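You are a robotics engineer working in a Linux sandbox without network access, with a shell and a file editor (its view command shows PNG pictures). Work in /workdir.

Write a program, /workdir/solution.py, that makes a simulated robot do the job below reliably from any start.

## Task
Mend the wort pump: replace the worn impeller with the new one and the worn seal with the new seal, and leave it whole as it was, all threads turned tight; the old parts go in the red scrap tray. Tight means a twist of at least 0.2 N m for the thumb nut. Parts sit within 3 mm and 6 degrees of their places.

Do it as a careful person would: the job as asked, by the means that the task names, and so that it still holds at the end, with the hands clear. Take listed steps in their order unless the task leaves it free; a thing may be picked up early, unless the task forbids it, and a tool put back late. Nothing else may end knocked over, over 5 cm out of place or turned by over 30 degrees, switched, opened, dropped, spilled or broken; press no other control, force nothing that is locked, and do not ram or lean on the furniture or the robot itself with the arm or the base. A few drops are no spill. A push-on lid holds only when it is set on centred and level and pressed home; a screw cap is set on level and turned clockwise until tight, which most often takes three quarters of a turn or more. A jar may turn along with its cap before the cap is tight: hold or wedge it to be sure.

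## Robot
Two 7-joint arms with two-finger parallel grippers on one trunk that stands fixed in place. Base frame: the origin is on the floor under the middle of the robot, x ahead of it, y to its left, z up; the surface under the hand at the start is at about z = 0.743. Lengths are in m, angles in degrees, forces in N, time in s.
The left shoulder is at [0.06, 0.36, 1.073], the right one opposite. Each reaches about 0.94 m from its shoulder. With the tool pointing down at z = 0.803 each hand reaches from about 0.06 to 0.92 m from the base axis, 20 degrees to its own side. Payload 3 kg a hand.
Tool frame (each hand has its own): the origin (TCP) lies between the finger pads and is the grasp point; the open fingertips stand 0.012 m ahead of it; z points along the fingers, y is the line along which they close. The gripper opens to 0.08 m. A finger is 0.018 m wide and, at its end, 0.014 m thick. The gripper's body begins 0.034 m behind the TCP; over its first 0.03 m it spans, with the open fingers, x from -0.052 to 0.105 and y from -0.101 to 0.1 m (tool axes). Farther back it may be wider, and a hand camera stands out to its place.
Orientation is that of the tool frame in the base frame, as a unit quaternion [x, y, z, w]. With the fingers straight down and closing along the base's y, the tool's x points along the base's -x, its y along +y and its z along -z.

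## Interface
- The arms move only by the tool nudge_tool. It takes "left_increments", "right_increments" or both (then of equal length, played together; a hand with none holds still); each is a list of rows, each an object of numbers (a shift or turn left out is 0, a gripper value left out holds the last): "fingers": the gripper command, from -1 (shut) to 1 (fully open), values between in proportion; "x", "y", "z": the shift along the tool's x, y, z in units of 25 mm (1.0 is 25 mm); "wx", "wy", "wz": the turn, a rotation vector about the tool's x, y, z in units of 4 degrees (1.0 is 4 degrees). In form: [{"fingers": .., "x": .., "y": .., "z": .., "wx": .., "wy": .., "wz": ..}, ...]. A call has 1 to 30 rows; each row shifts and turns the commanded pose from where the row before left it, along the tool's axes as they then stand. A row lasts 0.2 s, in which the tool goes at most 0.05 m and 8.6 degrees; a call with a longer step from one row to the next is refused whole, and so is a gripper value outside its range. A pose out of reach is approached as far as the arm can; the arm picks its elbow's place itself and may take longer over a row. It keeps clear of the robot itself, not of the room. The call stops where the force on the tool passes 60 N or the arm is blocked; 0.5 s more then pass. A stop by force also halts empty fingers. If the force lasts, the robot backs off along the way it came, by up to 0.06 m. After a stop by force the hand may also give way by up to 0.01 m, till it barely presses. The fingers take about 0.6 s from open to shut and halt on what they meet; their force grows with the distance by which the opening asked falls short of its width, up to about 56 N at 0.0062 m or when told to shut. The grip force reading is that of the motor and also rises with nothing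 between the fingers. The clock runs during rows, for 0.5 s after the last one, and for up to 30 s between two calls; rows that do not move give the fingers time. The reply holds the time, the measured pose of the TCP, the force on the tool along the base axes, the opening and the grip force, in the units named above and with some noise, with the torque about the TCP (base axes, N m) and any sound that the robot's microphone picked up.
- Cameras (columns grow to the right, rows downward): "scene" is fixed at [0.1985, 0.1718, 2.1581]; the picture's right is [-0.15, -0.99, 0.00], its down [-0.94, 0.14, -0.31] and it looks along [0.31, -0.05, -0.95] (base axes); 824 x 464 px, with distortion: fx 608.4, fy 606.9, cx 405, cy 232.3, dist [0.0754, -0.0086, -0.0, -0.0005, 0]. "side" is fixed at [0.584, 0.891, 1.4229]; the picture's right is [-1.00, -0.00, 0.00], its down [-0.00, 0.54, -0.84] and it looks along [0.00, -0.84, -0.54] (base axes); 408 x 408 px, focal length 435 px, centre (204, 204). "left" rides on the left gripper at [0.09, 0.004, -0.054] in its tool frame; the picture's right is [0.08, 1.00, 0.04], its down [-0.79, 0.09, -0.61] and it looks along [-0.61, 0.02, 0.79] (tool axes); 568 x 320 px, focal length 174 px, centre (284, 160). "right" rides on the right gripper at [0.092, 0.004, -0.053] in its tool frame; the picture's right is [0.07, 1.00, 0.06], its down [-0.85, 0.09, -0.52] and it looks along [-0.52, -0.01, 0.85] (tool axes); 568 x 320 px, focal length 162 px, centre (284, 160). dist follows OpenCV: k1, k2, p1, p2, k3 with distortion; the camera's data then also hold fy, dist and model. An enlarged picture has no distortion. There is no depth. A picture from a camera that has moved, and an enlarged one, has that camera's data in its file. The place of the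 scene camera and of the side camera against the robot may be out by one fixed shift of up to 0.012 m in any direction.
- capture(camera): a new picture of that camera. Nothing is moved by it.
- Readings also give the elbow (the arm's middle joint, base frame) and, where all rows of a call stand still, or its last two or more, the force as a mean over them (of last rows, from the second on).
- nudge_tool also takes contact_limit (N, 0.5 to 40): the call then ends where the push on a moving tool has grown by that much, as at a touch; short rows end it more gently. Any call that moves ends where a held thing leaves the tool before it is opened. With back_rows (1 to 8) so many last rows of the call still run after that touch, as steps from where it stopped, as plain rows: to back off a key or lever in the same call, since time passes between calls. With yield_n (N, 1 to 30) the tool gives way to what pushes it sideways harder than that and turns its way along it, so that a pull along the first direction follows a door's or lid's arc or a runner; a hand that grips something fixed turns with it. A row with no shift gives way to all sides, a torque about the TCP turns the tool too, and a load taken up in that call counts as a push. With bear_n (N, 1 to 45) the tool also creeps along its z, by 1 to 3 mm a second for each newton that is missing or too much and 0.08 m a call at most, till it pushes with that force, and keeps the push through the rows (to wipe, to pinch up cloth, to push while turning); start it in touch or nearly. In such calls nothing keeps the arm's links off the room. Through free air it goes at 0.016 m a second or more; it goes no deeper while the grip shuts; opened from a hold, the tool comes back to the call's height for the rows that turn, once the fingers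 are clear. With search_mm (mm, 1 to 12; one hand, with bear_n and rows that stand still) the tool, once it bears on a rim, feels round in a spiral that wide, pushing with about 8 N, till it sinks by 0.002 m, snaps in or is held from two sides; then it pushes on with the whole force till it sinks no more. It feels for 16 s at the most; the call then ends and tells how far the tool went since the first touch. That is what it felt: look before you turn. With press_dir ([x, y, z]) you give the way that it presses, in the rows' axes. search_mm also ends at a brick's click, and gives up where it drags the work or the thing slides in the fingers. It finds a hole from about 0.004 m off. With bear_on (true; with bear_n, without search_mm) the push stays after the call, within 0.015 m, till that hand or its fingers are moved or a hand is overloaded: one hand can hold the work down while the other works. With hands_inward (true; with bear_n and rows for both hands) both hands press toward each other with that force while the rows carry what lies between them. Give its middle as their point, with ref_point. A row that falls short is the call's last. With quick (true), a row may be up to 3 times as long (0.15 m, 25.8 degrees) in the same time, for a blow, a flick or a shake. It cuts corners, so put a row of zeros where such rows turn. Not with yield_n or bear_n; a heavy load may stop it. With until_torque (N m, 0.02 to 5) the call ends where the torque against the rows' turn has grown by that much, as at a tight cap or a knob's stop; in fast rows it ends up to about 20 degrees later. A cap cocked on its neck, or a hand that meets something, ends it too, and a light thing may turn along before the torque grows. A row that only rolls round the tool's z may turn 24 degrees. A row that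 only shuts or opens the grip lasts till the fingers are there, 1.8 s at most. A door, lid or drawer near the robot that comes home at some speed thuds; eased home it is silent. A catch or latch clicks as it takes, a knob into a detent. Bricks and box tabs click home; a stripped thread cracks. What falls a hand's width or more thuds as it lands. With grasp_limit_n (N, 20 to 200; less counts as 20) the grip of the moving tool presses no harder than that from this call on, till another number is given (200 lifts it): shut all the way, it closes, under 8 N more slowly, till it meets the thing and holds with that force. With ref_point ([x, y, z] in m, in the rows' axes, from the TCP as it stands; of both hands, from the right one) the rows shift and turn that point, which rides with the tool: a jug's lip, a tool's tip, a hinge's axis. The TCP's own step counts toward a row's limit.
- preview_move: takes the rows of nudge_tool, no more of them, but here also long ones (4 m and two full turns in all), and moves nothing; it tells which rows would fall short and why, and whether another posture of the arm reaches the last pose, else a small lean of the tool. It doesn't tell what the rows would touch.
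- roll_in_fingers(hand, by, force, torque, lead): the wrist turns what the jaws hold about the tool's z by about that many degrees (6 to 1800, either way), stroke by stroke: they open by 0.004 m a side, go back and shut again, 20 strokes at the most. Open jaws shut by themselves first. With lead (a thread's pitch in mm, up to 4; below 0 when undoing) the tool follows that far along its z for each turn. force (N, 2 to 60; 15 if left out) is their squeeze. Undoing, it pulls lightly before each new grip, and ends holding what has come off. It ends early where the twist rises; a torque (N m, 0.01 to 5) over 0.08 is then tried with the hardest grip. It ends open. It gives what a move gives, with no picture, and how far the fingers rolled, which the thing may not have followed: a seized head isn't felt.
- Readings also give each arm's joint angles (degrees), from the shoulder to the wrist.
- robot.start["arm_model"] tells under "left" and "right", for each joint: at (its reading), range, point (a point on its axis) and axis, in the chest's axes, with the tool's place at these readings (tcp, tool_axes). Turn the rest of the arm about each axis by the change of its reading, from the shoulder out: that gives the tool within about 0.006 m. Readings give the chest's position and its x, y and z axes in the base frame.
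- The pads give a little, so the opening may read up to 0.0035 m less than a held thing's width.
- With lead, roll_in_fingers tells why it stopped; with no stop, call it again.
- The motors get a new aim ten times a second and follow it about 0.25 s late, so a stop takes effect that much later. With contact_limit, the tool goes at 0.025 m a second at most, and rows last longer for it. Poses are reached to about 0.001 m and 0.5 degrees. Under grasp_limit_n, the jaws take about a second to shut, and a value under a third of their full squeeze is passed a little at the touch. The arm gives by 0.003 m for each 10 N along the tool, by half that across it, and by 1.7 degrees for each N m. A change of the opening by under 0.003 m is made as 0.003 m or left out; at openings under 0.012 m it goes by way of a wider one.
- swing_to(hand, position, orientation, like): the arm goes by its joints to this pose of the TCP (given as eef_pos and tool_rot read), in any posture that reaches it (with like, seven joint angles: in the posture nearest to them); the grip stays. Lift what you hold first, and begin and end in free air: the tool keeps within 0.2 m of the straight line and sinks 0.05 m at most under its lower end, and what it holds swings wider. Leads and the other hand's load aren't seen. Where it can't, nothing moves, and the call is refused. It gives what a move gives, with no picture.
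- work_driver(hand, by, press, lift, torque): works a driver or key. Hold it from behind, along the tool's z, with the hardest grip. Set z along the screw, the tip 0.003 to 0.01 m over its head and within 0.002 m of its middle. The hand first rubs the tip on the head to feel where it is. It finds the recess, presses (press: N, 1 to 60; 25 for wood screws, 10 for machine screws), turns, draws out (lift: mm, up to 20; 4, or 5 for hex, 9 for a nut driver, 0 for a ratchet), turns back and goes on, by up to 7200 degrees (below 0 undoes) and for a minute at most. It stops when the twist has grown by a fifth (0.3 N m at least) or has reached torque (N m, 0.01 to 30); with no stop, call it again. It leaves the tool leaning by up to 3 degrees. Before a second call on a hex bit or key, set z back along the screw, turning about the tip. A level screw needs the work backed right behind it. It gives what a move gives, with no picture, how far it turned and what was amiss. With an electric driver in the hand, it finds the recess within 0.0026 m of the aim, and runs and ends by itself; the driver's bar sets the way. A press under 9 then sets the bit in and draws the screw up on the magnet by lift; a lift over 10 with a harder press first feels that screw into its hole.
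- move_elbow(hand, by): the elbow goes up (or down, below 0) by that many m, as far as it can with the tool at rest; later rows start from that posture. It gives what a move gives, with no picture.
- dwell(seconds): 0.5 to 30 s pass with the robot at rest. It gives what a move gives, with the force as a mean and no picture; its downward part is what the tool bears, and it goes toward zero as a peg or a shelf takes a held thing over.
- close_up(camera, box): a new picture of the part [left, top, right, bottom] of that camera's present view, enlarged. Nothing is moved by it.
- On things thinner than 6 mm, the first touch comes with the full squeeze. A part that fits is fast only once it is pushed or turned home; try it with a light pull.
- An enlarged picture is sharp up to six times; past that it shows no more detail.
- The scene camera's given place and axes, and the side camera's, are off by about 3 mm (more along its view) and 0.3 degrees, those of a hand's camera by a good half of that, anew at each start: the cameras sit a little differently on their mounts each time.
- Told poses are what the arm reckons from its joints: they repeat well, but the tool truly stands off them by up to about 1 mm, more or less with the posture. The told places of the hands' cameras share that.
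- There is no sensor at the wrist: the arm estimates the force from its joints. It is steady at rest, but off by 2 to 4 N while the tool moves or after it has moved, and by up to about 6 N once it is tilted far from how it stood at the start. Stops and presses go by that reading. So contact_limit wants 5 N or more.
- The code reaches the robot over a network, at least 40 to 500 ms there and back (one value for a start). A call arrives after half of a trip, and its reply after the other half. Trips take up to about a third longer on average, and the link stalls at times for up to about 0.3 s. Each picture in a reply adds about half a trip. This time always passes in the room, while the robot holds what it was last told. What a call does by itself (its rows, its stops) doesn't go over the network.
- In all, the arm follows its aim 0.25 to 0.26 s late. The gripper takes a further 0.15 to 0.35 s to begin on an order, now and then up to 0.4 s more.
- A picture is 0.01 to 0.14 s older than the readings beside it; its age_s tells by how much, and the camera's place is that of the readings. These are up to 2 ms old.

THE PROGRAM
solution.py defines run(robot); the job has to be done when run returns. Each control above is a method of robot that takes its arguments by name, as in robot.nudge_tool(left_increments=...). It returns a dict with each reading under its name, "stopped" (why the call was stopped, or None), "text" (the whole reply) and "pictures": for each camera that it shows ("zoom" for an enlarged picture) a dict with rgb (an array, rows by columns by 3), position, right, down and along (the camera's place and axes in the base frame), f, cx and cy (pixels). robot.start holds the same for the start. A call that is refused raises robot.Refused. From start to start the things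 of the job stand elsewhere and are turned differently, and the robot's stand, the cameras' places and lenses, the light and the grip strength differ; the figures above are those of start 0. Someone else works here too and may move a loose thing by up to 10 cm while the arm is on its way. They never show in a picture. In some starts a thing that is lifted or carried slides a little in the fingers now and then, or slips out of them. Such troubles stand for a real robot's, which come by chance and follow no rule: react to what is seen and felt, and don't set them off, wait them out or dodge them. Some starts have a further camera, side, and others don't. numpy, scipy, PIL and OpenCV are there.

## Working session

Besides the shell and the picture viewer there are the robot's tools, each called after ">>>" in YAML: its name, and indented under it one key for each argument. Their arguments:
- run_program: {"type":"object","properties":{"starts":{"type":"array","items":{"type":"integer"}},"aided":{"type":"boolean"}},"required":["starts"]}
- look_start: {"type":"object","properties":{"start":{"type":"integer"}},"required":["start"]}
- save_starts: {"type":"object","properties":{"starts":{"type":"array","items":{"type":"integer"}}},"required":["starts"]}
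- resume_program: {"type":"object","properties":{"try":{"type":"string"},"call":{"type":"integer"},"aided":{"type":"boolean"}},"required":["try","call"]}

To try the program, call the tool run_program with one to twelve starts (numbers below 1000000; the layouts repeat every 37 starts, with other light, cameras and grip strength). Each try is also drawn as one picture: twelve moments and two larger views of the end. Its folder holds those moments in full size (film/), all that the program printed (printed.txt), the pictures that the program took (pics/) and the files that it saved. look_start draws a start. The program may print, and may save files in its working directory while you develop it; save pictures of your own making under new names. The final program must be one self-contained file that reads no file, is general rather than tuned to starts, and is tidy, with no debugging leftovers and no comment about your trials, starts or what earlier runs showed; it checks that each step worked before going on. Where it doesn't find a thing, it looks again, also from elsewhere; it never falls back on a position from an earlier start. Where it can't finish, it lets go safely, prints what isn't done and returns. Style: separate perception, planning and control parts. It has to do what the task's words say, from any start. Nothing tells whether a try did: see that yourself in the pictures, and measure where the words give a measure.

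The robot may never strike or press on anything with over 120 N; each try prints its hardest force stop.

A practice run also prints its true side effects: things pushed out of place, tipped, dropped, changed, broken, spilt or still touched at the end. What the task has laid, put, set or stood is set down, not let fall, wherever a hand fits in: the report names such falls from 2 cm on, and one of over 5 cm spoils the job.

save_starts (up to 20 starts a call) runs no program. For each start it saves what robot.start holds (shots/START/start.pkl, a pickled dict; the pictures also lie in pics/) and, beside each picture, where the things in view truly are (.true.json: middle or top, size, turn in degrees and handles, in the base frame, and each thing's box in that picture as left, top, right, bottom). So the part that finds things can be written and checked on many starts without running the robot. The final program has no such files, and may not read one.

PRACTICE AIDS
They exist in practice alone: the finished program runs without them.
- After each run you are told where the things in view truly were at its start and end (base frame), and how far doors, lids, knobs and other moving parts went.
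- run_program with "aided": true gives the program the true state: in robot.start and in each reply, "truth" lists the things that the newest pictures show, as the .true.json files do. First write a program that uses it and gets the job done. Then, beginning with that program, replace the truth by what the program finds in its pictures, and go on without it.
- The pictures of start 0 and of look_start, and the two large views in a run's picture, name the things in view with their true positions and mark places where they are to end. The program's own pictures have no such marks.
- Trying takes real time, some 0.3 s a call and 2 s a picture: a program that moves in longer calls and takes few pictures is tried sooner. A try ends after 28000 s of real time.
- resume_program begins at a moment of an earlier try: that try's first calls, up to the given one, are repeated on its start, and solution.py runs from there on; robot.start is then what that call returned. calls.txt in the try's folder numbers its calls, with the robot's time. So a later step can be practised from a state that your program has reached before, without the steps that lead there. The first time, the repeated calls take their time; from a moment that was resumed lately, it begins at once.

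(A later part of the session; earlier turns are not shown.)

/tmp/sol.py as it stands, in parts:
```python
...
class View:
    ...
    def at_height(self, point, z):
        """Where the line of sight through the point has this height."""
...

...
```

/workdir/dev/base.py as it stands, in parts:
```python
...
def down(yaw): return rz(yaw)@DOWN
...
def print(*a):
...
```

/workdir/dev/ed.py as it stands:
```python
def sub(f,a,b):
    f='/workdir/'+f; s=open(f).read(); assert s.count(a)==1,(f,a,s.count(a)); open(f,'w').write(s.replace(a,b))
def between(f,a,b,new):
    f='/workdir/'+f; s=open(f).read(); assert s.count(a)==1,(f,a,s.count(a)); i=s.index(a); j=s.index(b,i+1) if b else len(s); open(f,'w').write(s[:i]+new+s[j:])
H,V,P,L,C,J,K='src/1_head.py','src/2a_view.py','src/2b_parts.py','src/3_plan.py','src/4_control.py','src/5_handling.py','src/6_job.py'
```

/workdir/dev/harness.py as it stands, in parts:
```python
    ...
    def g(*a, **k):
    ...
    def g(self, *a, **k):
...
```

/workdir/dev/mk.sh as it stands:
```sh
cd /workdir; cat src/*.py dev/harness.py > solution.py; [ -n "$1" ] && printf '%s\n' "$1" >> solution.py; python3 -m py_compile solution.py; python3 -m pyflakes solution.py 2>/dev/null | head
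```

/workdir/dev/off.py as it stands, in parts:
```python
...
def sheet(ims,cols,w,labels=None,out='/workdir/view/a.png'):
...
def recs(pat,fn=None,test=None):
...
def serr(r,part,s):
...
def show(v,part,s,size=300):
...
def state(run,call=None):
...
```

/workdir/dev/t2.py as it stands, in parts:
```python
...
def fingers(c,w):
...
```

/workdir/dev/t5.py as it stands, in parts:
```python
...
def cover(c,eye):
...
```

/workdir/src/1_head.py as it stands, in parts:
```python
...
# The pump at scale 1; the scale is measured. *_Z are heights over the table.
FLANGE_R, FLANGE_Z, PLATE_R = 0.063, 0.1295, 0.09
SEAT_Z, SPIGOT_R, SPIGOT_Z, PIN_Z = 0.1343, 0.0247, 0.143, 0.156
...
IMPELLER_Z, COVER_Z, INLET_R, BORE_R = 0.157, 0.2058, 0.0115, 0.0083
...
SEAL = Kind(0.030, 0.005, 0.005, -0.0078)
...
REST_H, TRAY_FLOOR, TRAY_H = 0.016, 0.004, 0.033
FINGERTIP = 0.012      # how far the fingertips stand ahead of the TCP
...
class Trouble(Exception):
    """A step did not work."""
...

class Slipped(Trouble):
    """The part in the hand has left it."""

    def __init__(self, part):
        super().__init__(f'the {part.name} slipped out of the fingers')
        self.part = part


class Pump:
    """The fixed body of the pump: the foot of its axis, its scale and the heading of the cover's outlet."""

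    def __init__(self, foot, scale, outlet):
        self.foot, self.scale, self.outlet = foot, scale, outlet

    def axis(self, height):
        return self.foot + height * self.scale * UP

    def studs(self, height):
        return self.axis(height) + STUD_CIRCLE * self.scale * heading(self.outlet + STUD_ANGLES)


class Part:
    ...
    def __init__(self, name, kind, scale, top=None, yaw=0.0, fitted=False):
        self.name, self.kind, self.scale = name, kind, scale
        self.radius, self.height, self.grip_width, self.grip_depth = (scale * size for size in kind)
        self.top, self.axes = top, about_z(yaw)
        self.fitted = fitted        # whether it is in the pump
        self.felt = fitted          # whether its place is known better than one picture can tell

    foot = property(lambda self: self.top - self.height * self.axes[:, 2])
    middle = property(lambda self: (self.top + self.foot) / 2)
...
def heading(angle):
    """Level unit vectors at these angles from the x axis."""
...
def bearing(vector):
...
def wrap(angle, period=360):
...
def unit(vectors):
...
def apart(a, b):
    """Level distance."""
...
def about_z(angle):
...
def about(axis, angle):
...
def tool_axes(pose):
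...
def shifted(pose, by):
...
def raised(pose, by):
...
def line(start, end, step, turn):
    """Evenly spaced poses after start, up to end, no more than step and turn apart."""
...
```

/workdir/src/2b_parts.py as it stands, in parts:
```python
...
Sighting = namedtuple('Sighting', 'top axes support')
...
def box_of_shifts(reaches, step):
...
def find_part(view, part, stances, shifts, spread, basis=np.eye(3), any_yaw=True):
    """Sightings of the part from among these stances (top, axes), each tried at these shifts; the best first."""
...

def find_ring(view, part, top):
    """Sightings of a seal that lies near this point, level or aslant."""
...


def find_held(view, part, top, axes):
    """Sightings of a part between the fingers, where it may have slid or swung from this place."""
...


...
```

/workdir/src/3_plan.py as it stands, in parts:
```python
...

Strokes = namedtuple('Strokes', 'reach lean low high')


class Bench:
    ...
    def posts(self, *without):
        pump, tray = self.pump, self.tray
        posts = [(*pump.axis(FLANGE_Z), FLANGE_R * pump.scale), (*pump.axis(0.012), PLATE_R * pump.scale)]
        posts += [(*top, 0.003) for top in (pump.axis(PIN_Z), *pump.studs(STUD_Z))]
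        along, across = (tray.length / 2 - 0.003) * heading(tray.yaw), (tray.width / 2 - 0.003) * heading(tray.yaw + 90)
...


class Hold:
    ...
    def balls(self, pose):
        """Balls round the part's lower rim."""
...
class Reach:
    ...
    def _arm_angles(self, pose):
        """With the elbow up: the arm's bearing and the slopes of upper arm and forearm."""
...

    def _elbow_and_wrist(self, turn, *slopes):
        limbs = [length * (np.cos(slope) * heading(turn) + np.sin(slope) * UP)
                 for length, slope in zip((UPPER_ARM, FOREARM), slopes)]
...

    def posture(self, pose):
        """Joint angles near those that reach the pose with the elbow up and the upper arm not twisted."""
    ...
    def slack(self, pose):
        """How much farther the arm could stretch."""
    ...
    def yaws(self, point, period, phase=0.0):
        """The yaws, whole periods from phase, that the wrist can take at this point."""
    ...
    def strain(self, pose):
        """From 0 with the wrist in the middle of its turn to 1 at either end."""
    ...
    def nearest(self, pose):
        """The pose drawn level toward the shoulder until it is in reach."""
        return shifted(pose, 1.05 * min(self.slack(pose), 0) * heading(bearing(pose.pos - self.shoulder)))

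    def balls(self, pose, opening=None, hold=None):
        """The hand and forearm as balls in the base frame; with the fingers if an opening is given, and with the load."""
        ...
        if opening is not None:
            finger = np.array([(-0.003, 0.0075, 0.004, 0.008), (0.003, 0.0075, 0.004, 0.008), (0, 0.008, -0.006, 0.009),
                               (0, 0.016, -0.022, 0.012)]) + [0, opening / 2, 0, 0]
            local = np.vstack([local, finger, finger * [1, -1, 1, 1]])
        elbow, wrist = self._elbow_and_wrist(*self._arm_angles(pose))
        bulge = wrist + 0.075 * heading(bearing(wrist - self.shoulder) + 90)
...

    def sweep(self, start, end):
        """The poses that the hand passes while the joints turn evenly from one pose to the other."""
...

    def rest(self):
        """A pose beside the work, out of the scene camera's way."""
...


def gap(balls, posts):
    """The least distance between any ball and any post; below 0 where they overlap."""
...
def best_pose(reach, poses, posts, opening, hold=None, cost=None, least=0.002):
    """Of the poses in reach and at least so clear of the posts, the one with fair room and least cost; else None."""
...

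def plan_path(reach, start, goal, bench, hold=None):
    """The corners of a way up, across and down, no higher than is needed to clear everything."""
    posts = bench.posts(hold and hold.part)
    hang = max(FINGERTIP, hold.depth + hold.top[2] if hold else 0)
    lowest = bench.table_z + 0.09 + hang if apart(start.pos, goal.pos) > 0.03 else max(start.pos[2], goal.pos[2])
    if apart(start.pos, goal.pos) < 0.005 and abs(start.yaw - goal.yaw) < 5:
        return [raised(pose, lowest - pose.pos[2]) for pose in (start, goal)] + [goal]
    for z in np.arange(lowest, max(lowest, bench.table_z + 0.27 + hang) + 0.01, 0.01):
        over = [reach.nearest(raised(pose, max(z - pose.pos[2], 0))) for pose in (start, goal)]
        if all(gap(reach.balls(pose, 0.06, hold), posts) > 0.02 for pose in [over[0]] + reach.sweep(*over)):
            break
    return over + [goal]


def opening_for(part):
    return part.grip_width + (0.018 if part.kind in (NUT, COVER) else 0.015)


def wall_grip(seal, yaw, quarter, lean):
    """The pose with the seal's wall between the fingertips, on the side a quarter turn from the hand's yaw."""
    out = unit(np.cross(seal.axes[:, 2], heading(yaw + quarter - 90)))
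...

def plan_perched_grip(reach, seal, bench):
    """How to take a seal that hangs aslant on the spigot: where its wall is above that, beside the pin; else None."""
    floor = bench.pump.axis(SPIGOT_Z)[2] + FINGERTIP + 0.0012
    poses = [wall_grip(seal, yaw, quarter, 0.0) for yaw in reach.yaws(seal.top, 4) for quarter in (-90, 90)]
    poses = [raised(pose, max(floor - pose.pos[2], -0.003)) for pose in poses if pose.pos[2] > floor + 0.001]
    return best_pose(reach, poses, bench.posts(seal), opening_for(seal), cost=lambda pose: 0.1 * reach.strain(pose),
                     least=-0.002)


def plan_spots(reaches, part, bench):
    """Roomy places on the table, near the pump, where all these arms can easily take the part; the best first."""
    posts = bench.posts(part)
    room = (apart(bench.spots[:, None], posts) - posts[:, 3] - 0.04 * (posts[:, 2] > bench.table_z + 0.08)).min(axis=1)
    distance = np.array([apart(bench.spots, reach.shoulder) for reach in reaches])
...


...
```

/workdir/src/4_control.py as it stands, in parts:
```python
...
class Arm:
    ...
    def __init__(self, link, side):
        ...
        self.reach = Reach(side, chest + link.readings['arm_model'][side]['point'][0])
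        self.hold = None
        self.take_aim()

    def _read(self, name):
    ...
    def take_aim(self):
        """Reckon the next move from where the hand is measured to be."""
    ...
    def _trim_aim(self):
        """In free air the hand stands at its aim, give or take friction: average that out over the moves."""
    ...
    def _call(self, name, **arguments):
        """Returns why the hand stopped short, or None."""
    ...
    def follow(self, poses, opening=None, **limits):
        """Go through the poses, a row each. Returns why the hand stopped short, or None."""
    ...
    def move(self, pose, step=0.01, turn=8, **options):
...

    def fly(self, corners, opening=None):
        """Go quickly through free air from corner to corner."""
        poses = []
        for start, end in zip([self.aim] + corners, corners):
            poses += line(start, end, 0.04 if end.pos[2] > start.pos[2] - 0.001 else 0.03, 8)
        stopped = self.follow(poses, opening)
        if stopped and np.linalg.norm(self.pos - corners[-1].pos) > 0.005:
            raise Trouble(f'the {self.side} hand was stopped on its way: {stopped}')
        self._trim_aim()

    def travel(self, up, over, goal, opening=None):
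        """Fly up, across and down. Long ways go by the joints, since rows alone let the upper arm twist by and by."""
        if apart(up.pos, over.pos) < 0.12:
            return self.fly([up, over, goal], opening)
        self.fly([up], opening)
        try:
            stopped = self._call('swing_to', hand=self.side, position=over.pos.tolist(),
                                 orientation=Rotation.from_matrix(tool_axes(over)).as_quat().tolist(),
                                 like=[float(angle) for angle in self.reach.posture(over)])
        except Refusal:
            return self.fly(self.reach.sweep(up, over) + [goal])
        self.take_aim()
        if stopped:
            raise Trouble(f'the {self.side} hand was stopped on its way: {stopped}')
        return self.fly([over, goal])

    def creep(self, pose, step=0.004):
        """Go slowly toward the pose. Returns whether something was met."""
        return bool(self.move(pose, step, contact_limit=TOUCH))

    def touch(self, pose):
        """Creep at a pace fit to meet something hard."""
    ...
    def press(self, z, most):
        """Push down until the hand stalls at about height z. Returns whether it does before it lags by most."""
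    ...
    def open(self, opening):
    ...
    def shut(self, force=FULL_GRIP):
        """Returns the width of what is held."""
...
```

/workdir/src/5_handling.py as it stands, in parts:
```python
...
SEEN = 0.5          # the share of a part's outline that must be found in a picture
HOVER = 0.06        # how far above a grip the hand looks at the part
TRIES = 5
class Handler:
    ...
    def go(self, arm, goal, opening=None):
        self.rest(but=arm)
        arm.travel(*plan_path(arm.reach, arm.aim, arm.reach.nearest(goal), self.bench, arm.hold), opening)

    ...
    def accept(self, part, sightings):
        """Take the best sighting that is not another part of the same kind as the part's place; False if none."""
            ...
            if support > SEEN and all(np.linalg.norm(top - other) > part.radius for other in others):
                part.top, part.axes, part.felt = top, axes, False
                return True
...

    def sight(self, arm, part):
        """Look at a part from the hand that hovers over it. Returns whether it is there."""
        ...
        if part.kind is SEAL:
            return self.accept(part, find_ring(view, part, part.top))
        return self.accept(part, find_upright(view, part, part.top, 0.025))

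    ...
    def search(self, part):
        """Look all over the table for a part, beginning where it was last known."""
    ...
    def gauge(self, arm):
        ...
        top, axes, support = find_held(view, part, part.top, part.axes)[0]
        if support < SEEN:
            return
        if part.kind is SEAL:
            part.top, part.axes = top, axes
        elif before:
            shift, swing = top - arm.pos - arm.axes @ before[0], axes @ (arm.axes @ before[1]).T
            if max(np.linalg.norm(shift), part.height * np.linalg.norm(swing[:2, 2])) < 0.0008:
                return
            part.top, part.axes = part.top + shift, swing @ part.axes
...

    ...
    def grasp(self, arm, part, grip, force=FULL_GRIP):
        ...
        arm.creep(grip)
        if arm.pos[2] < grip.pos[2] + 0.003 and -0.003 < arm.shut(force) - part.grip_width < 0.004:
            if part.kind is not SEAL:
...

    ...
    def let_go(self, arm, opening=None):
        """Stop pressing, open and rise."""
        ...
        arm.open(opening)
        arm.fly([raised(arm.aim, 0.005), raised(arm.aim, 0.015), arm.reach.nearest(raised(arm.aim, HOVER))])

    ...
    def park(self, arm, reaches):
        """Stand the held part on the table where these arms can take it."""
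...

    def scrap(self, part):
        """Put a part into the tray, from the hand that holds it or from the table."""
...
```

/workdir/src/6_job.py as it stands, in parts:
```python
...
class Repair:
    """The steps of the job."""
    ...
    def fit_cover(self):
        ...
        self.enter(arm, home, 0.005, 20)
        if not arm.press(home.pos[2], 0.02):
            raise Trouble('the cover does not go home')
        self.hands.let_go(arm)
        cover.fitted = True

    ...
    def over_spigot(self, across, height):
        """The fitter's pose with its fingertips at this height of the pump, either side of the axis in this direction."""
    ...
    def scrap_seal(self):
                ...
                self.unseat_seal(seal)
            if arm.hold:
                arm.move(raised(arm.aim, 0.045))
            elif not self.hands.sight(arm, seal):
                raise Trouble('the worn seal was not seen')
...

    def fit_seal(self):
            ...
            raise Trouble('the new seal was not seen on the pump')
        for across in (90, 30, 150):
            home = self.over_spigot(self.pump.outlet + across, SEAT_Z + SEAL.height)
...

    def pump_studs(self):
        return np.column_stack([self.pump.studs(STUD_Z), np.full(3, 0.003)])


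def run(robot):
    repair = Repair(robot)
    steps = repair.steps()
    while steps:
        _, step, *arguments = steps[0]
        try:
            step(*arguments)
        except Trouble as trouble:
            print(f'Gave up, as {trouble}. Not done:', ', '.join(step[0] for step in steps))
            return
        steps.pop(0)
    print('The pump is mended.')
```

```bash
cd /workdir && for r in 017 020 021 022 023 025; do echo "-- $r"; grep -i -E "seal|press" runs/${r}_start0/log.txt | cut -c1-140 | head -14; done
```

```text
-- 017
[at seal 0.003 0.01] t=392.1 p=[0.6795 0.1693 0.8911] e=[  0.08   0.41 -90.16] F=[-1.1, 0.8, 1.3] T=[0.1, -0.06, 0.12] w=0.0741 g=0.0 stop=N
      worn seal [0.68, 0.17, 0.887] [0.063, 0.063, 0.005] -89.0 0 [0.884, 0.889]
      worn seal [0.68, 0.17, 0.899] [0.063, 0.063, 0.005] -89.0 0 [0.896, 0.902]
      worn seal [0.678, 0.169, 0.893] [0.063, 0.063, 0.005] -89.0 13 [0.882, 0.904]
      worn seal [0.678, 0.169, 0.893] [0.063, 0.063, 0.005] -89.0 13 [0.882, 0.904]
      worn seal [0.678, 0.169, 0.893] [0.063, 0.063, 0.005] -89.0 13 [0.882, 0.904]
      worn seal [0.678, 0.169, 0.893] [0.063, 0.063, 0.005] -89.0 13 [0.882, 0.904]
      worn seal [0.68, 0.17, 0.893] [0.063, 0.063, 0.005] -88.0 12 [0.882, 0.904]
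      worn seal [0.68, 0.17, 0.893] [0.063, 0.063, 0.005] -88.0 12 [0.882, 0.904]
[press] t=408.8 p=[0.6802 0.1688 0.9014] e=[ -0.     0.16 -90.16] F=[-4.6, 2.1, 13.0] T=[-0.05, 0.24, 0.13] w=0.0562 g=0.0 stop=None
      worn seal [0.68, 0.169, 0.887] [0.063, 0.063, 0.005] -87.0 0 [0.884, 0.889]
[at seal 0.005 0.01] t=412.2 p=[0.6803 0.1693 0.8917] e=[  0.4   -0.08 -89.92] F=[-0.4, 1.8, 2.4] T=[-0.21, -0.08, 0.26] w=0.0745 g=0.0 stop
      worn seal [0.68, 0.169, 0.887] [0.063, 0.063, 0.005] -88.0 0 [0.884, 0.889]
      worn seal [0.68, 0.169, 0.899] [0.063, 0.063, 0.005] -88.0 0 [0.896, 0.901]
-- 020
[press err=[-0.1  0.1  4.2]] t=356.0 p=[0.6799 0.1693 0.9012] e=[  0.08  -0.24 -89.03] F=[-3.3, 1.0, 11.9] T=[-0.07, 0.37, 0.03] w=0.0562 g=
      worn seal [0.68, 0.17, 0.887] [0.063, 0.063, 0.005] -89.0 0 [0.884, 0.889]
      worn seal [0.68, 0.169, 0.906] [0.063, 0.063, 0.005] -89.0 0 [0.903, 0.909]
      worn seal [0.682, 0.175, 0.917] [0.063, 0.063, 0.005] -101.0 12 [0.908, 0.926]
      worn seal [0.564, 0.125, 0.838] [0.063, 0.063, 0.005] -101.0 11 [0.829, 0.847]
      worn seal [0.564, 0.124, 0.839] [0.063, 0.063, 0.005] -101.0 12 [0.829, 0.848]
      worn seal [0.477, 0.128, 0.769] [0.063, 0.063, 0.005] -170.0 53 [0.733, 0.806]
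      worn seal [0.475, 0.126, 0.769] [0.063, 0.063, 0.005] -162.0 49 [0.734, 0.804]
      worn seal [0.475, 0.126, 0.769] [0.063, 0.063, 0.005] -162.0 49 [0.734, 0.804]
      worn seal [0.475, 0.126, 0.769] [0.063, 0.063, 0.005] -162.0 49 [0.734, 0.804]
      worn seal [0.475, 0.126, 0.769] [0.063, 0.063, 0.005] -162.0 49 [0.734, 0.804]
      worn seal [0.475, 0.126, 0.769] [0.063, 0.063, 0.005] -162.0 49 [0.734, 0.804]
[press err=[-72.1 -15.3  -1.6]] t=400.2 p=[0.6079 0.1539 0.8954] e=[ -1.78   0.01 -89.19] F=[-3.2, 1.2, 4.5] T=[-0.12, -0.32, 0.2] w=0.0562 
      worn seal [0.475, 0.126, 0.769] [0.063, 0.063, 0.005] -162.0 49 [0.734, 0.804]
-- 021
[press err=[0.  0.2 4.3]] t=398.4 p=[0.68   0.1694 0.9013] e=[   0.09   -0.14 -157.04] F=[-3.9, 1.5, 10.9] T=[0.2, 0.05, 0.17] w=0.0562 g=1.
      worn seal [0.68, 0.17, 0.887] [0.063, 0.063, 0.005] -89.0 0 [0.884, 0.889]
      worn seal [0.69, 0.147, 0.898] [0.063, 0.063, 0.005] -88.0 0 [0.895, 0.9]
      worn seal [0.689, 0.148, 0.893] [0.063, 0.063, 0.005] -90.0 13 [0.881, 0.905]
      worn seal [0.689, 0.148, 0.893] [0.063, 0.063, 0.005] -90.0 13 [0.881, 0.905]
      worn seal [0.689, 0.148, 0.893] [0.063, 0.063, 0.005] -90.0 13 [0.881, 0.905]
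      worn seal [0.69, 0.147, 0.895] [0.063, 0.063, 0.005] -87.0 9 [0.886, 0.905]
      worn seal [0.69, 0.145, 0.94] [0.063, 0.063, 0.005] -87.0 9 [0.93, 0.949]
      worn seal [0.551, -0.033, 0.751] [0.063, 0.063, 0.005] -65.0 7 [0.743, 0.759]
      worn seal [0.55, -0.033, 0.746] [0.063, 0.063, 0.005] -66.0 0 [0.743, 0.749]
      worn seal [0.551, -0.037, 0.746] [0.063, 0.063, 0.005] -64.0 0 [0.743, 0.749]
      worn seal [0.681, 0.165, 0.915] [0.063, 0.063, 0.005] -64.0 0 [0.912, 0.917]
      worn seal [0.681, 0.169, 0.91] [0.063, 0.063, 0.005] -64.0 0 [0.907, 0.913]
      worn seal [0.68, 0.169, 0.894] [0.063, 0.063, 0.005] -64.0 5 [0.888, 0.901]
-- 022
[press err=[0.2 0.1 4.4]] t=398.6 p=[0.6803 0.1694 0.9014] e=[   0.      0.   -157.04] F=[-3.6, 2.2, 9.7] T=[0.07, 0.01, 0.16] w=0.0562 g=0.
      worn seal [0.68, 0.17, 0.887] [0.063, 0.063, 0.005] -89.0 0 [0.884, 0.889]
      worn seal [0.687, 0.154, 0.895] [0.063, 0.063, 0.005] -89.0 5 [0.889, 0.902]
      worn seal [0.687, 0.153, 0.892] [0.063, 0.063, 0.005] -90.0 20 [0.875, 0.908]
      worn seal [0.687, 0.153, 0.892] [0.063, 0.063, 0.005] -90.0 20 [0.875, 0.908]
      worn seal [0.687, 0.153, 0.892] [0.063, 0.063, 0.005] -90.0 20 [0.875, 0.908]
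      worn seal [0.687, 0.154, 0.894] [0.063, 0.063, 0.005] -92.0 18 [0.879, 0.91]
      worn seal [0.687, 0.154, 0.939] [0.063, 0.063, 0.005] -92.0 17 [0.923, 0.954]
      worn seal [0.551, -0.028, 0.755] [0.063, 0.063, 0.005] -58.0 15 [0.742, 0.769]
      worn seal [0.548, -0.028, 0.746] [0.063, 0.063, 0.005] -57.0 0 [0.743, 0.749]
      worn seal [0.549, -0.028, 0.746] [0.063, 0.063, 0.005] -56.0 0 [0.743, 0.749]
      worn seal [0.68, 0.171, 0.915] [0.063, 0.063, 0.005] -56.0 0 [0.912, 0.918]
      worn seal [0.681, 0.169, 0.911] [0.063, 0.063, 0.005] -56.0 0 [0.908, 0.914]
      worn seal [0.68, 0.169, 0.894] [0.063, 0.063, 0.005] -57.0 4 [0.889, 0.9]
-- 023
[press err=[0.2 0.1 4.4]] t=398.6 p=[0.6803 0.1694 0.9014] e=[   0.      0.   -157.04] F=[-3.6, 2.2, 9.7] T=[0.07, 0.01, 0.16] w=0.0562 g=0.
      worn seal [0.68, 0.17, 0.887] [0.063, 0.063, 0.005] -89.0 0 [0.884, 0.889]
      worn seal [0.681, 0.163, 0.892] [0.063, 0.063, 0.005] -87.0 21 [0.877, 0.907]
      worn seal [0.68, 0.147, 0.892] [0.063, 0.063, 0.005] -97.0 20 [0.878, 0.905]
      worn seal [0.68, 0.147, 0.892] [0.063, 0.063, 0.005] -97.0 20 [0.878, 0.905]
      worn seal [0.68, 0.146, 0.896] [0.063, 0.063, 0.005] -96.0 0 [0.893, 0.899]
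      worn seal [0.681, 0.148, 0.896] [0.063, 0.063, 0.005] -96.0 0 [0.893, 0.899]
      worn seal [0.681, 0.148, 0.892] [0.063, 0.063, 0.005] -97.0 20 [0.877, 0.906]
-- 025
      new seal [0.792, 0.356, 0.761] [0.063, 0.063, 0.005] -165.0 0 [0.759, 0.764]
      new seal [0.68, 0.17, 0.914] [0.063, 0.063, 0.005] -165.0 0 [0.911, 0.917]
      new seal [0.679, 0.169, 0.91] [0.063, 0.063, 0.005] -165.0 0 [0.907, 0.913]
      new seal [0.68, 0.169, 0.892] [0.063, 0.063, 0.005] -163.0 10 [0.883, 0.9]
      new seal [0.68, 0.169, 0.892] [0.063, 0.063, 0.005] -163.0 10 [0.883, 0.9]
[press err=[-0.   0.3 12. ]] t=503.2 p=[0.6799 0.1696 0.907 ] e=[ -0.    -0.32 -89.19] F=[-7.8, 2.6, 22.6] T=[-0.26, 0.15, 0.11] w=0.0562 g=
      new seal [0.68, 0.169, 0.891] [0.063, 0.063, 0.005] -163.0 9 [0.882, 0.9]
```

```bash
cd /workdir && grep -i -E "seal|press" runs/025_start0/log.txt | cut -c1-110 | sed -n 6,24p;  grep -i -E "seal|press" runs/022_start0/log.txt | cut -c1-110 | sed -n 14,24p
```

```text
[press err=[-0.   0.3 12. ]] t=503.2 p=[0.6799 0.1696 0.907 ] e=[ -0.    -0.32 -89.19] F=[-7.8, 2.6, 22.6] T=[
      new seal [0.68, 0.169, 0.891] [0.063, 0.063, 0.005] -163.0 9 [0.882, 0.9]
      worn seal [0.68, 0.169, 0.894] [0.063, 0.063, 0.005] -57.0 4 [0.889, 0.9]
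      worn seal [0.68, 0.169, 0.894] [0.063, 0.063, 0.005] -57.0 4 [0.889, 0.9]
[press err=[ 0.2 -0.3  4.4]] t=448.5 p=[0.6803 0.1689 0.9014] e=[   0.      0.   -156.93] F=[-5.1, 2.1, 12.5] 
      worn seal [0.68, 0.169, 0.887] [0.063, 0.063, 0.005] -57.0 0 [0.884, 0.889]
      worn seal [0.688, 0.151, 0.892] [0.063, 0.063, 0.005] -55.0 21 [0.876, 0.908]
      worn seal [0.691, 0.148, 0.895] [0.063, 0.063, 0.005] -54.0 5 [0.889, 0.901]
      worn seal [0.69, 0.149, 0.905] [0.063, 0.063, 0.005] -54.0 17 [0.892, 0.919]
      worn seal [0.682, 0.154, 0.892] [0.063, 0.063, 0.005] -55.0 21 [0.875, 0.91]
      worn seal [0.686, 0.154, 0.899] [0.063, 0.063, 0.005] -48.0 27 [0.877, 0.921]
      worn seal [0.687, 0.155, 0.94] [0.063, 0.063, 0.005] -48.0 27 [0.918, 0.962]
      worn seal [0.548, 0.028, 0.759] [0.063, 0.063, 0.005] 55.0 26 [0.738, 0.781]
```

```bash
cd /workdir && cat > dev/f1.py <<'E'
exec(open('/workdir/dev/off.py').read())
ims=[];lab=[]
for r in recs('039*',['find_held'],lambda r:'impeller' in r['name']):
    v,part,top,axes=r['args']; s=r['out'][0]
    print(r['id'],part.name,[(round(o.support,2),serr(r,part,o)[0]) for o in r['out']])
    ims.append(show(v,part,s,300)); lab.append(r['id'])
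sheet(ims[:6],3,300,lab)
E
python3 dev/f1.py
```

```text
039s0/269 worn impeller [(np.float64(0.33), array([-1.4, -8.2,  4.4])), (np.float64(0.3), array([-1.1, -6.4,  6.2])), (np.float64(0.3), array([ 0.2, -1.7,  8.5])), (np.float64(0.3), array([ -1.4, -10.7,   1.6]))]
039s0/275 worn impeller [(np.float64(0.37), array([ 1.1, -1.6, -2.2])), (np.float64(0.33), array([ 3.2, -2.7, -6.9])), (np.float64(0.27), array([ 2.7, -1.9, -4.9])), (np.float64(0.26), array([11. , -7.7,  2.2]))]
039s0/353 new impeller [(np.float64(0.65), array([-2.5,  0.9,  1.3])), (np.float64(0.65), array([-2.5,  0.9,  1.3])), (np.float64(0.62), array([ 0.8, -1.3, -1. ])), (np.float64(0.32), array([ 9.8, -7.3,  1.1]))]
039s0/357 new impeller [(np.float64(0.58), array([ 1.9, -1.9, -0.7])), (np.float64(0.57), array([ 1.9, -1.9, -0.8])), (np.float64(0.57), array([ 2. , -2.1, -0.6])), (np.float64(0.36), array([ 1.6, -2.6,  3.8]))]
039s1/273 worn impeller [(np.float64(0.4), array([1.6, 8.2, 5.9])), (np.float64(0.36), array([ 0.3, -1. ,  2.6])), (np.float64(0.34), array([0.9, 5.3, 6.5])), (np.float64(0.3), array([-0.3, -1.8,  6.3]))]
039s1/279 worn impeller [(np.float64(0.44), array([1.1, 1.4, 0.5])), (np.float64(0.39), array([0.3, 0.6, 0.5])), (np.float64(0.33), array([-6.5, -5.2, -3.7])), (np.float64(0.32), array([4.1, 3.7, 4.4]))]
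```

View /workdir/view/a.png

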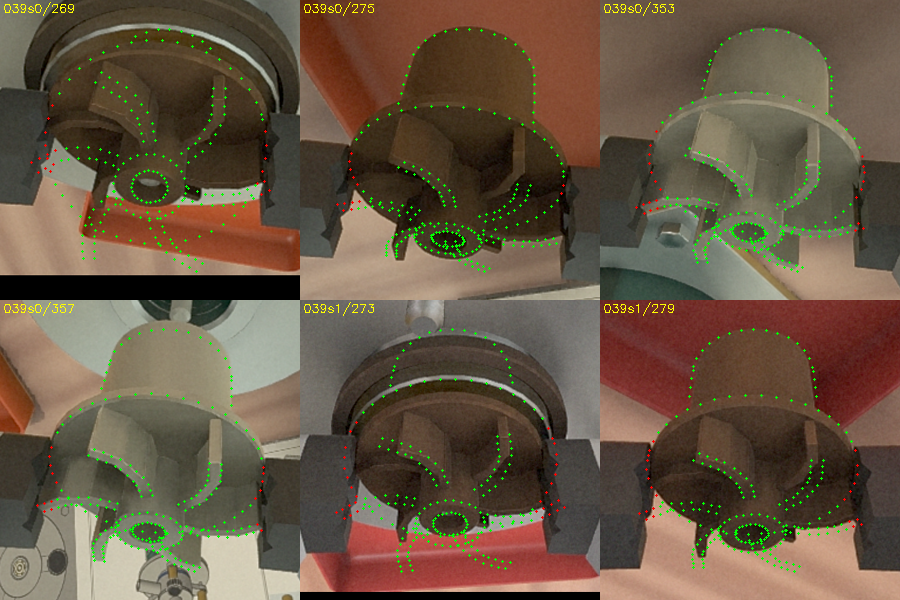

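```bash
cd /workdir && cp -r src dev/src_039 && cat > dev/p1.py <<'E'
exec(open('/workdir/dev/ed.py').read())
# planning
between(L,'    def sweep(self','    def rest(self','')
sub(L,'''        return shifted(pose, 1.05 * min(self.slack(pose), 0) * heading(bearing(pose.pos - self.shoulder)))''',
'''        return shifted(pose, 1.15 * min(self.slack(pose), 0) * heading(bearing(pose.pos - self.shoulder)))''')
sub(L,'''    def _elbow_and_wrist(self, turn, *slopes):
''','''    def _elbow_and_wrist(self, pose):
        turn, *slopes = self._arm_angles(pose)
''')
sub(L,'self._elbow_and_wrist(*self._arm_angles(pose))','self._elbow_and_wrist(pose)')
sub(L,'''            finger = np.array([(-0.003, 0.0075, 0.004, 0.008), (0.003, 0.0075, 0.004, 0.008), (0, 0.008, -0.006, 0.009),
                               (0, 0.016, -0.022, 0.012)]) + [0, opening / 2, 0, 0]
''','''            finger = FINGER_BALLS + [0, opening / 2, 0, 0]
''')
sub(L,'''
Strokes = namedtuple''','''# One shut finger: the face of its tip, its pad and its root.
FINGER_BALLS = np.array([(x, y, 0.0105, 0.0015) for x in np.linspace(-0.008, 0.008, 5) for y in np.linspace(0.001, 0.013, 4)]
                        + [(0, 0.009, -0.004, 0.009), (0, 0.016, -0.022, 0.012)])
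LONG_WAY = 0.12         # from this distance on the arm is swung by its joints, and the hand may stray and sink

Strokes = namedtuple''')
sub(L,'''        posts = [(*pump.axis(FLANGE_Z), FLANGE_R * pump.scale), (*pump.axis(0.012), PLATE_R * pump.scale)]
''','''        posts = [(*pump.axis(top), radius * pump.scale)
                 for top, radius in ((PLATE_Z, PLATE_R), (FLANGE_Z, FLANGE_R), (SPIGOT_Z, SPIGOT_R))]
''')
sub(H,'FLANGE_R, FLANGE_Z, PLATE_R = 0.063, 0.1295, 0.09','PLATE_R, PLATE_Z, FLANGE_R, FLANGE_Z = 0.09, 0.012, 0.063, 0.1295')
between(L,'def plan_path(','def opening_for','''def plan_path(reach, start, goal, bench, hold=None):
    """The corners of a way up, across and down that clears everything."""
    def corners(z):
        return [raised(pose, max(z - pose.pos[2], 0)) for pose in (start, goal)] + [goal]

    posts, distance = bench.posts(hold and hold.part), apart(start.pos, goal.pos)
    hang = max(FINGERTIP, hold.depth + hold.top[2] if hold else 0)
    near = apart(np.linspace(start.pos, goal.pos, 12)[:, None], posts).min(axis=0) < 0.3
    safe = posts[near, 2].max(initial=bench.table_z + 0.05) + hang + 0.07
    if distance < 0.005 and abs(start.yaw - goal.yaw) + abs(start.lean - goal.lean) < 5:
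        return corners(max(start.pos[2], goal.pos[2]))
    if distance < LONG_WAY:
        for z in np.arange(max(start.pos[2], goal.pos[2]), safe, 0.01):
            up, over, _ = corners(z)
            if all(gap(reach.balls(pose, 0.06, hold), posts) > 0.015 for pose in [up] + line(up, over, 0.02, 12)):
                return corners(z)
    return corners(safe)


''')
between(L,'def plan_perched_grip','def plan_spots','''def plan_perched_grip(reach, seal, bench):
    """How to take a seal that lies askew on the pump, with nothing but its wall between the fingers; else None."""
    posts = bench.posts(seal)
    for deeper in (0.0025, 0.001, -0.0005):
        poses = [raised(wall_grip(seal, yaw, quarter, 0.0), -deeper) for yaw in reach.yaws(seal.top, 3) for quarter in (-90, 90)]
        poses = [pose for pose in poses if gap(reach.balls(pose, seal.grip_width), posts) > 0.001]
        pose = best_pose(reach, poses, posts, opening_for(seal), cost=lambda pose: 0.1 * reach.strain(pose), least=0.001)
        if pose:
            return pose
    return None


''')
# control
between(C,'    def fly(self','    def creep(','''    def fly(self, corners, opening=None):
        """Go quickly through free air from corner to corner, as far as they are in reach."""
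        poses = []
        for start, end in zip([self.aim] + corners, corners):
            poses += map(self.reach.nearest, line(start, end, 0.04 if end.pos[2] > start.pos[2] - 0.001 else 0.03, 8))
        stopped = self.follow(poses, opening)
        if stopped and np.linalg.norm(self.pos - poses[-1].pos) > 0.005:
            raise Trouble(f'the {self.side} hand was stopped on its way: {stopped}')
        self._trim_aim()

    def travel(self, up, over, goal, opening=None):
        """Fly up, across and down. Long ways go by the joints, since rows alone let the upper arm twist by and by."""
        if apart(up.pos, over.pos) < LONG_WAY:
            return self.fly([up, over, goal], opening)
        self.fly([up], opening)
        end = self.reach.nearest(over)
        try:
            stopped = self._call('swing_to', hand=self.side, position=end.pos.tolist(),
                                 orientation=Rotation.from_matrix(tool_axes(end)).as_quat().tolist(),
                                 like=[float(angle) for angle in self.reach.posture(end)])
        except Refusal:
            return self.fly([over, goal])
        self.take_aim()
        if stopped:
            raise Trouble(f'the {self.side} hand was stopped on its way: {stopped}')
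        return self.fly([over, goal])

''')
sub(C,'''                self.hold = None
                self.take_aim()
                raise Slipped(part)''','''                self.hold, part.lost = None, True
                self.take_aim()
                raise Trouble(f'the {part.name} slipped out of the fingers')''')
between(H,'class Slipped','class Pump','')
sub(H,'''        self.felt = fitted          # whether its place is known better than one picture can tell
''','''        self.felt = fitted          # whether its place is known better than one picture can tell
        self.lost = False           # whether it has left the fingers unbidden and not been seen since
''')
# handling
sub(J,'plan_path(arm.reach, arm.aim, arm.reach.nearest(goal), self.bench, arm.hold)','plan_path(arm.reach, arm.aim, goal, self.bench, arm.hold)')
sub(J,'arm.reach.nearest(raised(arm.aim, HOVER))','raised(arm.aim, HOVER)')
sub(J,'part.top, part.axes, part.felt = top, axes, False','part.top, part.axes, part.felt, part.lost = top, axes, False, False')
sub(J,'''            return self.accept(part, find_ring(view, part, part.top))''','''            return self.accept(part, find_ring(view, part, part.top, self.bench.table_z + np.array([0, TRAY_FLOOR, REST_H])))''')
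between(P,'def find_ring','def find_held','''def find_ring(view, part, top, floors):
    """Sightings of a seal near this point. If it lies level about as high as one of the floors, it is taken to be on that."""
    slants = [np.eye(3)] + [about(way, tilt) for way in heading(np.arange(0, 360, 30)) for tilt in (12, 24)]
    sightings = find_part(view, part, [(top, axes) for axes in slants], box_of_shifts((0.024, 0.024, 0.009), 0.003),
                          (0.004, 0.004, 0.004, 10, 10, 0), any_yaw=False)
    for index, (top, axes, support) in enumerate(sightings):
        z = min(floors + part.height, key=lambda z: abs(z - top[2]))
        if abs(z - top[2]) < 0.005 and axes[2, 2] > 0.997:
            sightings[index] = Sighting(view.at_height(top, z), np.eye(3), support)
    return sightings


''')
sub(J,'''            if max(np.linalg.norm(shift), part.height * np.linalg.norm(swing[:2, 2])) < 0.0008:
                return''','''            if np.linalg.norm(np.cross(shift, unit(top - view.place))) < 0.0008 and np.linalg.norm(swing[:2, 2]) < 0.03:
                return''')
sub(J,'''        if support < SEEN:
            return
''','''        if support < SEEN:
            arm.shut()
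            return
''')
sub(J,'-0.003 < arm.shut(force) - part.grip_width < 0.004','abs(arm.shut(force) - part.grip_width) < 0.0015 + 0.06 * part.grip_width')
sub(J,'''    def scrap(self, part):''','''    def recover(self):
        """After a mishap: get the hands empty and clear, and find what has been lost."""
        for arm in self.arms.values():
            if apart(arm.pos, arm.reach.rest().pos) > 0.03 or arm.hold:
                arm.take_aim()
                if arm.hold and not arm.hold.part.fitted:
                    arm.move(arm.reach.nearest(raised(arm.aim, HOVER)), step=0.004)
                    self.park(arm, [arm.reach])
                else:
                    self.let_go(arm, min(arm.width + 0.008, 0.08))
        for part in self.bench.parts if self.bench else []:
            if part.lost:
                self.search(part)

    def scrap(self, part):''')
# job
sub(K,'''        self.hands.let_go(arm)
        impeller.fitted = True''','''        self.hands.let_go(arm)
        impeller.top, impeller.axes, impeller.fitted = self.pump.axis(IMPELLER_Z), about_z(impeller.yaw), True''')
sub(K,'''        if not arm.press(home.pos[2], 0.02):
            raise Trouble('the cover does not go home')
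        self.hands.let_go(arm)
        cover.fitted = True''','''        if not arm.press(home.pos[2], 0.012):
            raise Trouble('the cover does not go home')
        self.hands.let_go(arm)
        cover.top, cover.axes, cover.fitted = self.pump.axis(COVER_Z), about_z(self.pump.outlet), True''')
sub(K,'''            if arm.hold:
                arm.move(raised(arm.aim, 0.045))
            elif not self.hands.sight(arm, seal):''','''            if arm.hold and arm.creep(raised(arm.aim, 0.04)):
                seal.fitted = True
                self.hands.let_go(arm)
            if not arm.hold and not self.hands.sight(arm, seal):''')
between(K,'''        for across in (90, 30, 150):''','    def pump_studs','''        self.seat_seal(seal)

    def seat_seal(self, seal):
        """Press the seal lightly all round. Where it rides on the spigot's edge, centre it between the fingers."""
        arm, home_count = self.fitter, 0
        for across in (90, 32, 148) * 4:
            home = self.over_spigot(self.pump.outlet + across, SEAT_Z + SEAL.height)
            self.hands.go(arm, raised(home, 0.025), 2 * seal.radius - 0.007)
            arm.touch(home)
            home_count = home_count + 1 if arm.press(home.pos[2], 0.006) else 0
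            if home_count == 3:
                seal.top, seal.axes, seal.fitted = self.pump.axis(SEAT_Z + SEAL.height), np.eye(3), True
                return
            if not home_count:
                arm.move(raised(home, 0.02))
                arm.open(2 * seal.radius + 0.012)
                if not arm.creep(raised(home, -0.003)):
                    arm.shut(20)
                    arm.open(2 * seal.radius + 0.006)
        raise Trouble('the new seal does not go home')

''')
between(K,'def run(robot)',None,'''def run(robot):
    repair = Repair(robot)
    steps, mishaps = repair.steps(), 0
    while steps and mishaps < TRIES:
        _, step, *arguments = steps[0]
        try:
            if mishaps:
                repair.hands.recover()
            step(*arguments)
            steps, mishaps = steps[1:], 0
        except Trouble as trouble:
            print(f'Setback: {trouble}.')
            mishaps += 1
    print('Not done: ' + ', '.join(step[0] for step in steps) if steps else 'The pump is mended.')
''')
E
python3 dev/p1.py && cat > dev/f2.py <<'E'
exec(open('/workdir/dev/off.py').read())
for run,call in (('039_start1',286),('039_start0',282)):
    o=state(run,call); seal=o.parts['worn seal']
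    r=next(recs(run,['find_ring'])); s=r['out'][0]; seal.top,seal.axes=s.top,s.axes
    t=time.time(); g=plan_perched_grip(o.hands.arms['left'].reach,seal,o.bench); print(time.time()-t)
    off=seal.top-o.pump.foot
    print(g, off, g and (g.pos-o.pump.axis(SPIGOT_Z), wrap(bearing(g.pos-seal.top)-bearing(off)), [gap(o.fitter.reach.balls(g,w),o.bench.posts(seal)) for w in (0.005,0.02)]))
E
python3 dev/f2.py; sh dev/mk.sh
```

```text
1.1990001201629639
Pose(pos=array([0.6566, 0.1675, 0.8843]), yaw=np.float64(-30.0), lean=0.0) [ 0.006  -0.0185  0.1334] (array([0.0184, 0.0029, 0.0133]), 131.97387202551977, [0.0013471685396892487, 0.0013471685396892487])
0.38512134552001953
Pose(pos=array([0.6984, 0.1762, 0.9072]), yaw=np.float64(-21.0), lean=0.0) [ 0.0086 -0.0182  0.1505] (array([0.0186, 0.0078, 0.0139]), 133.5621596680072, [0.0019008537625586088, 0.0019008537625586088])
```

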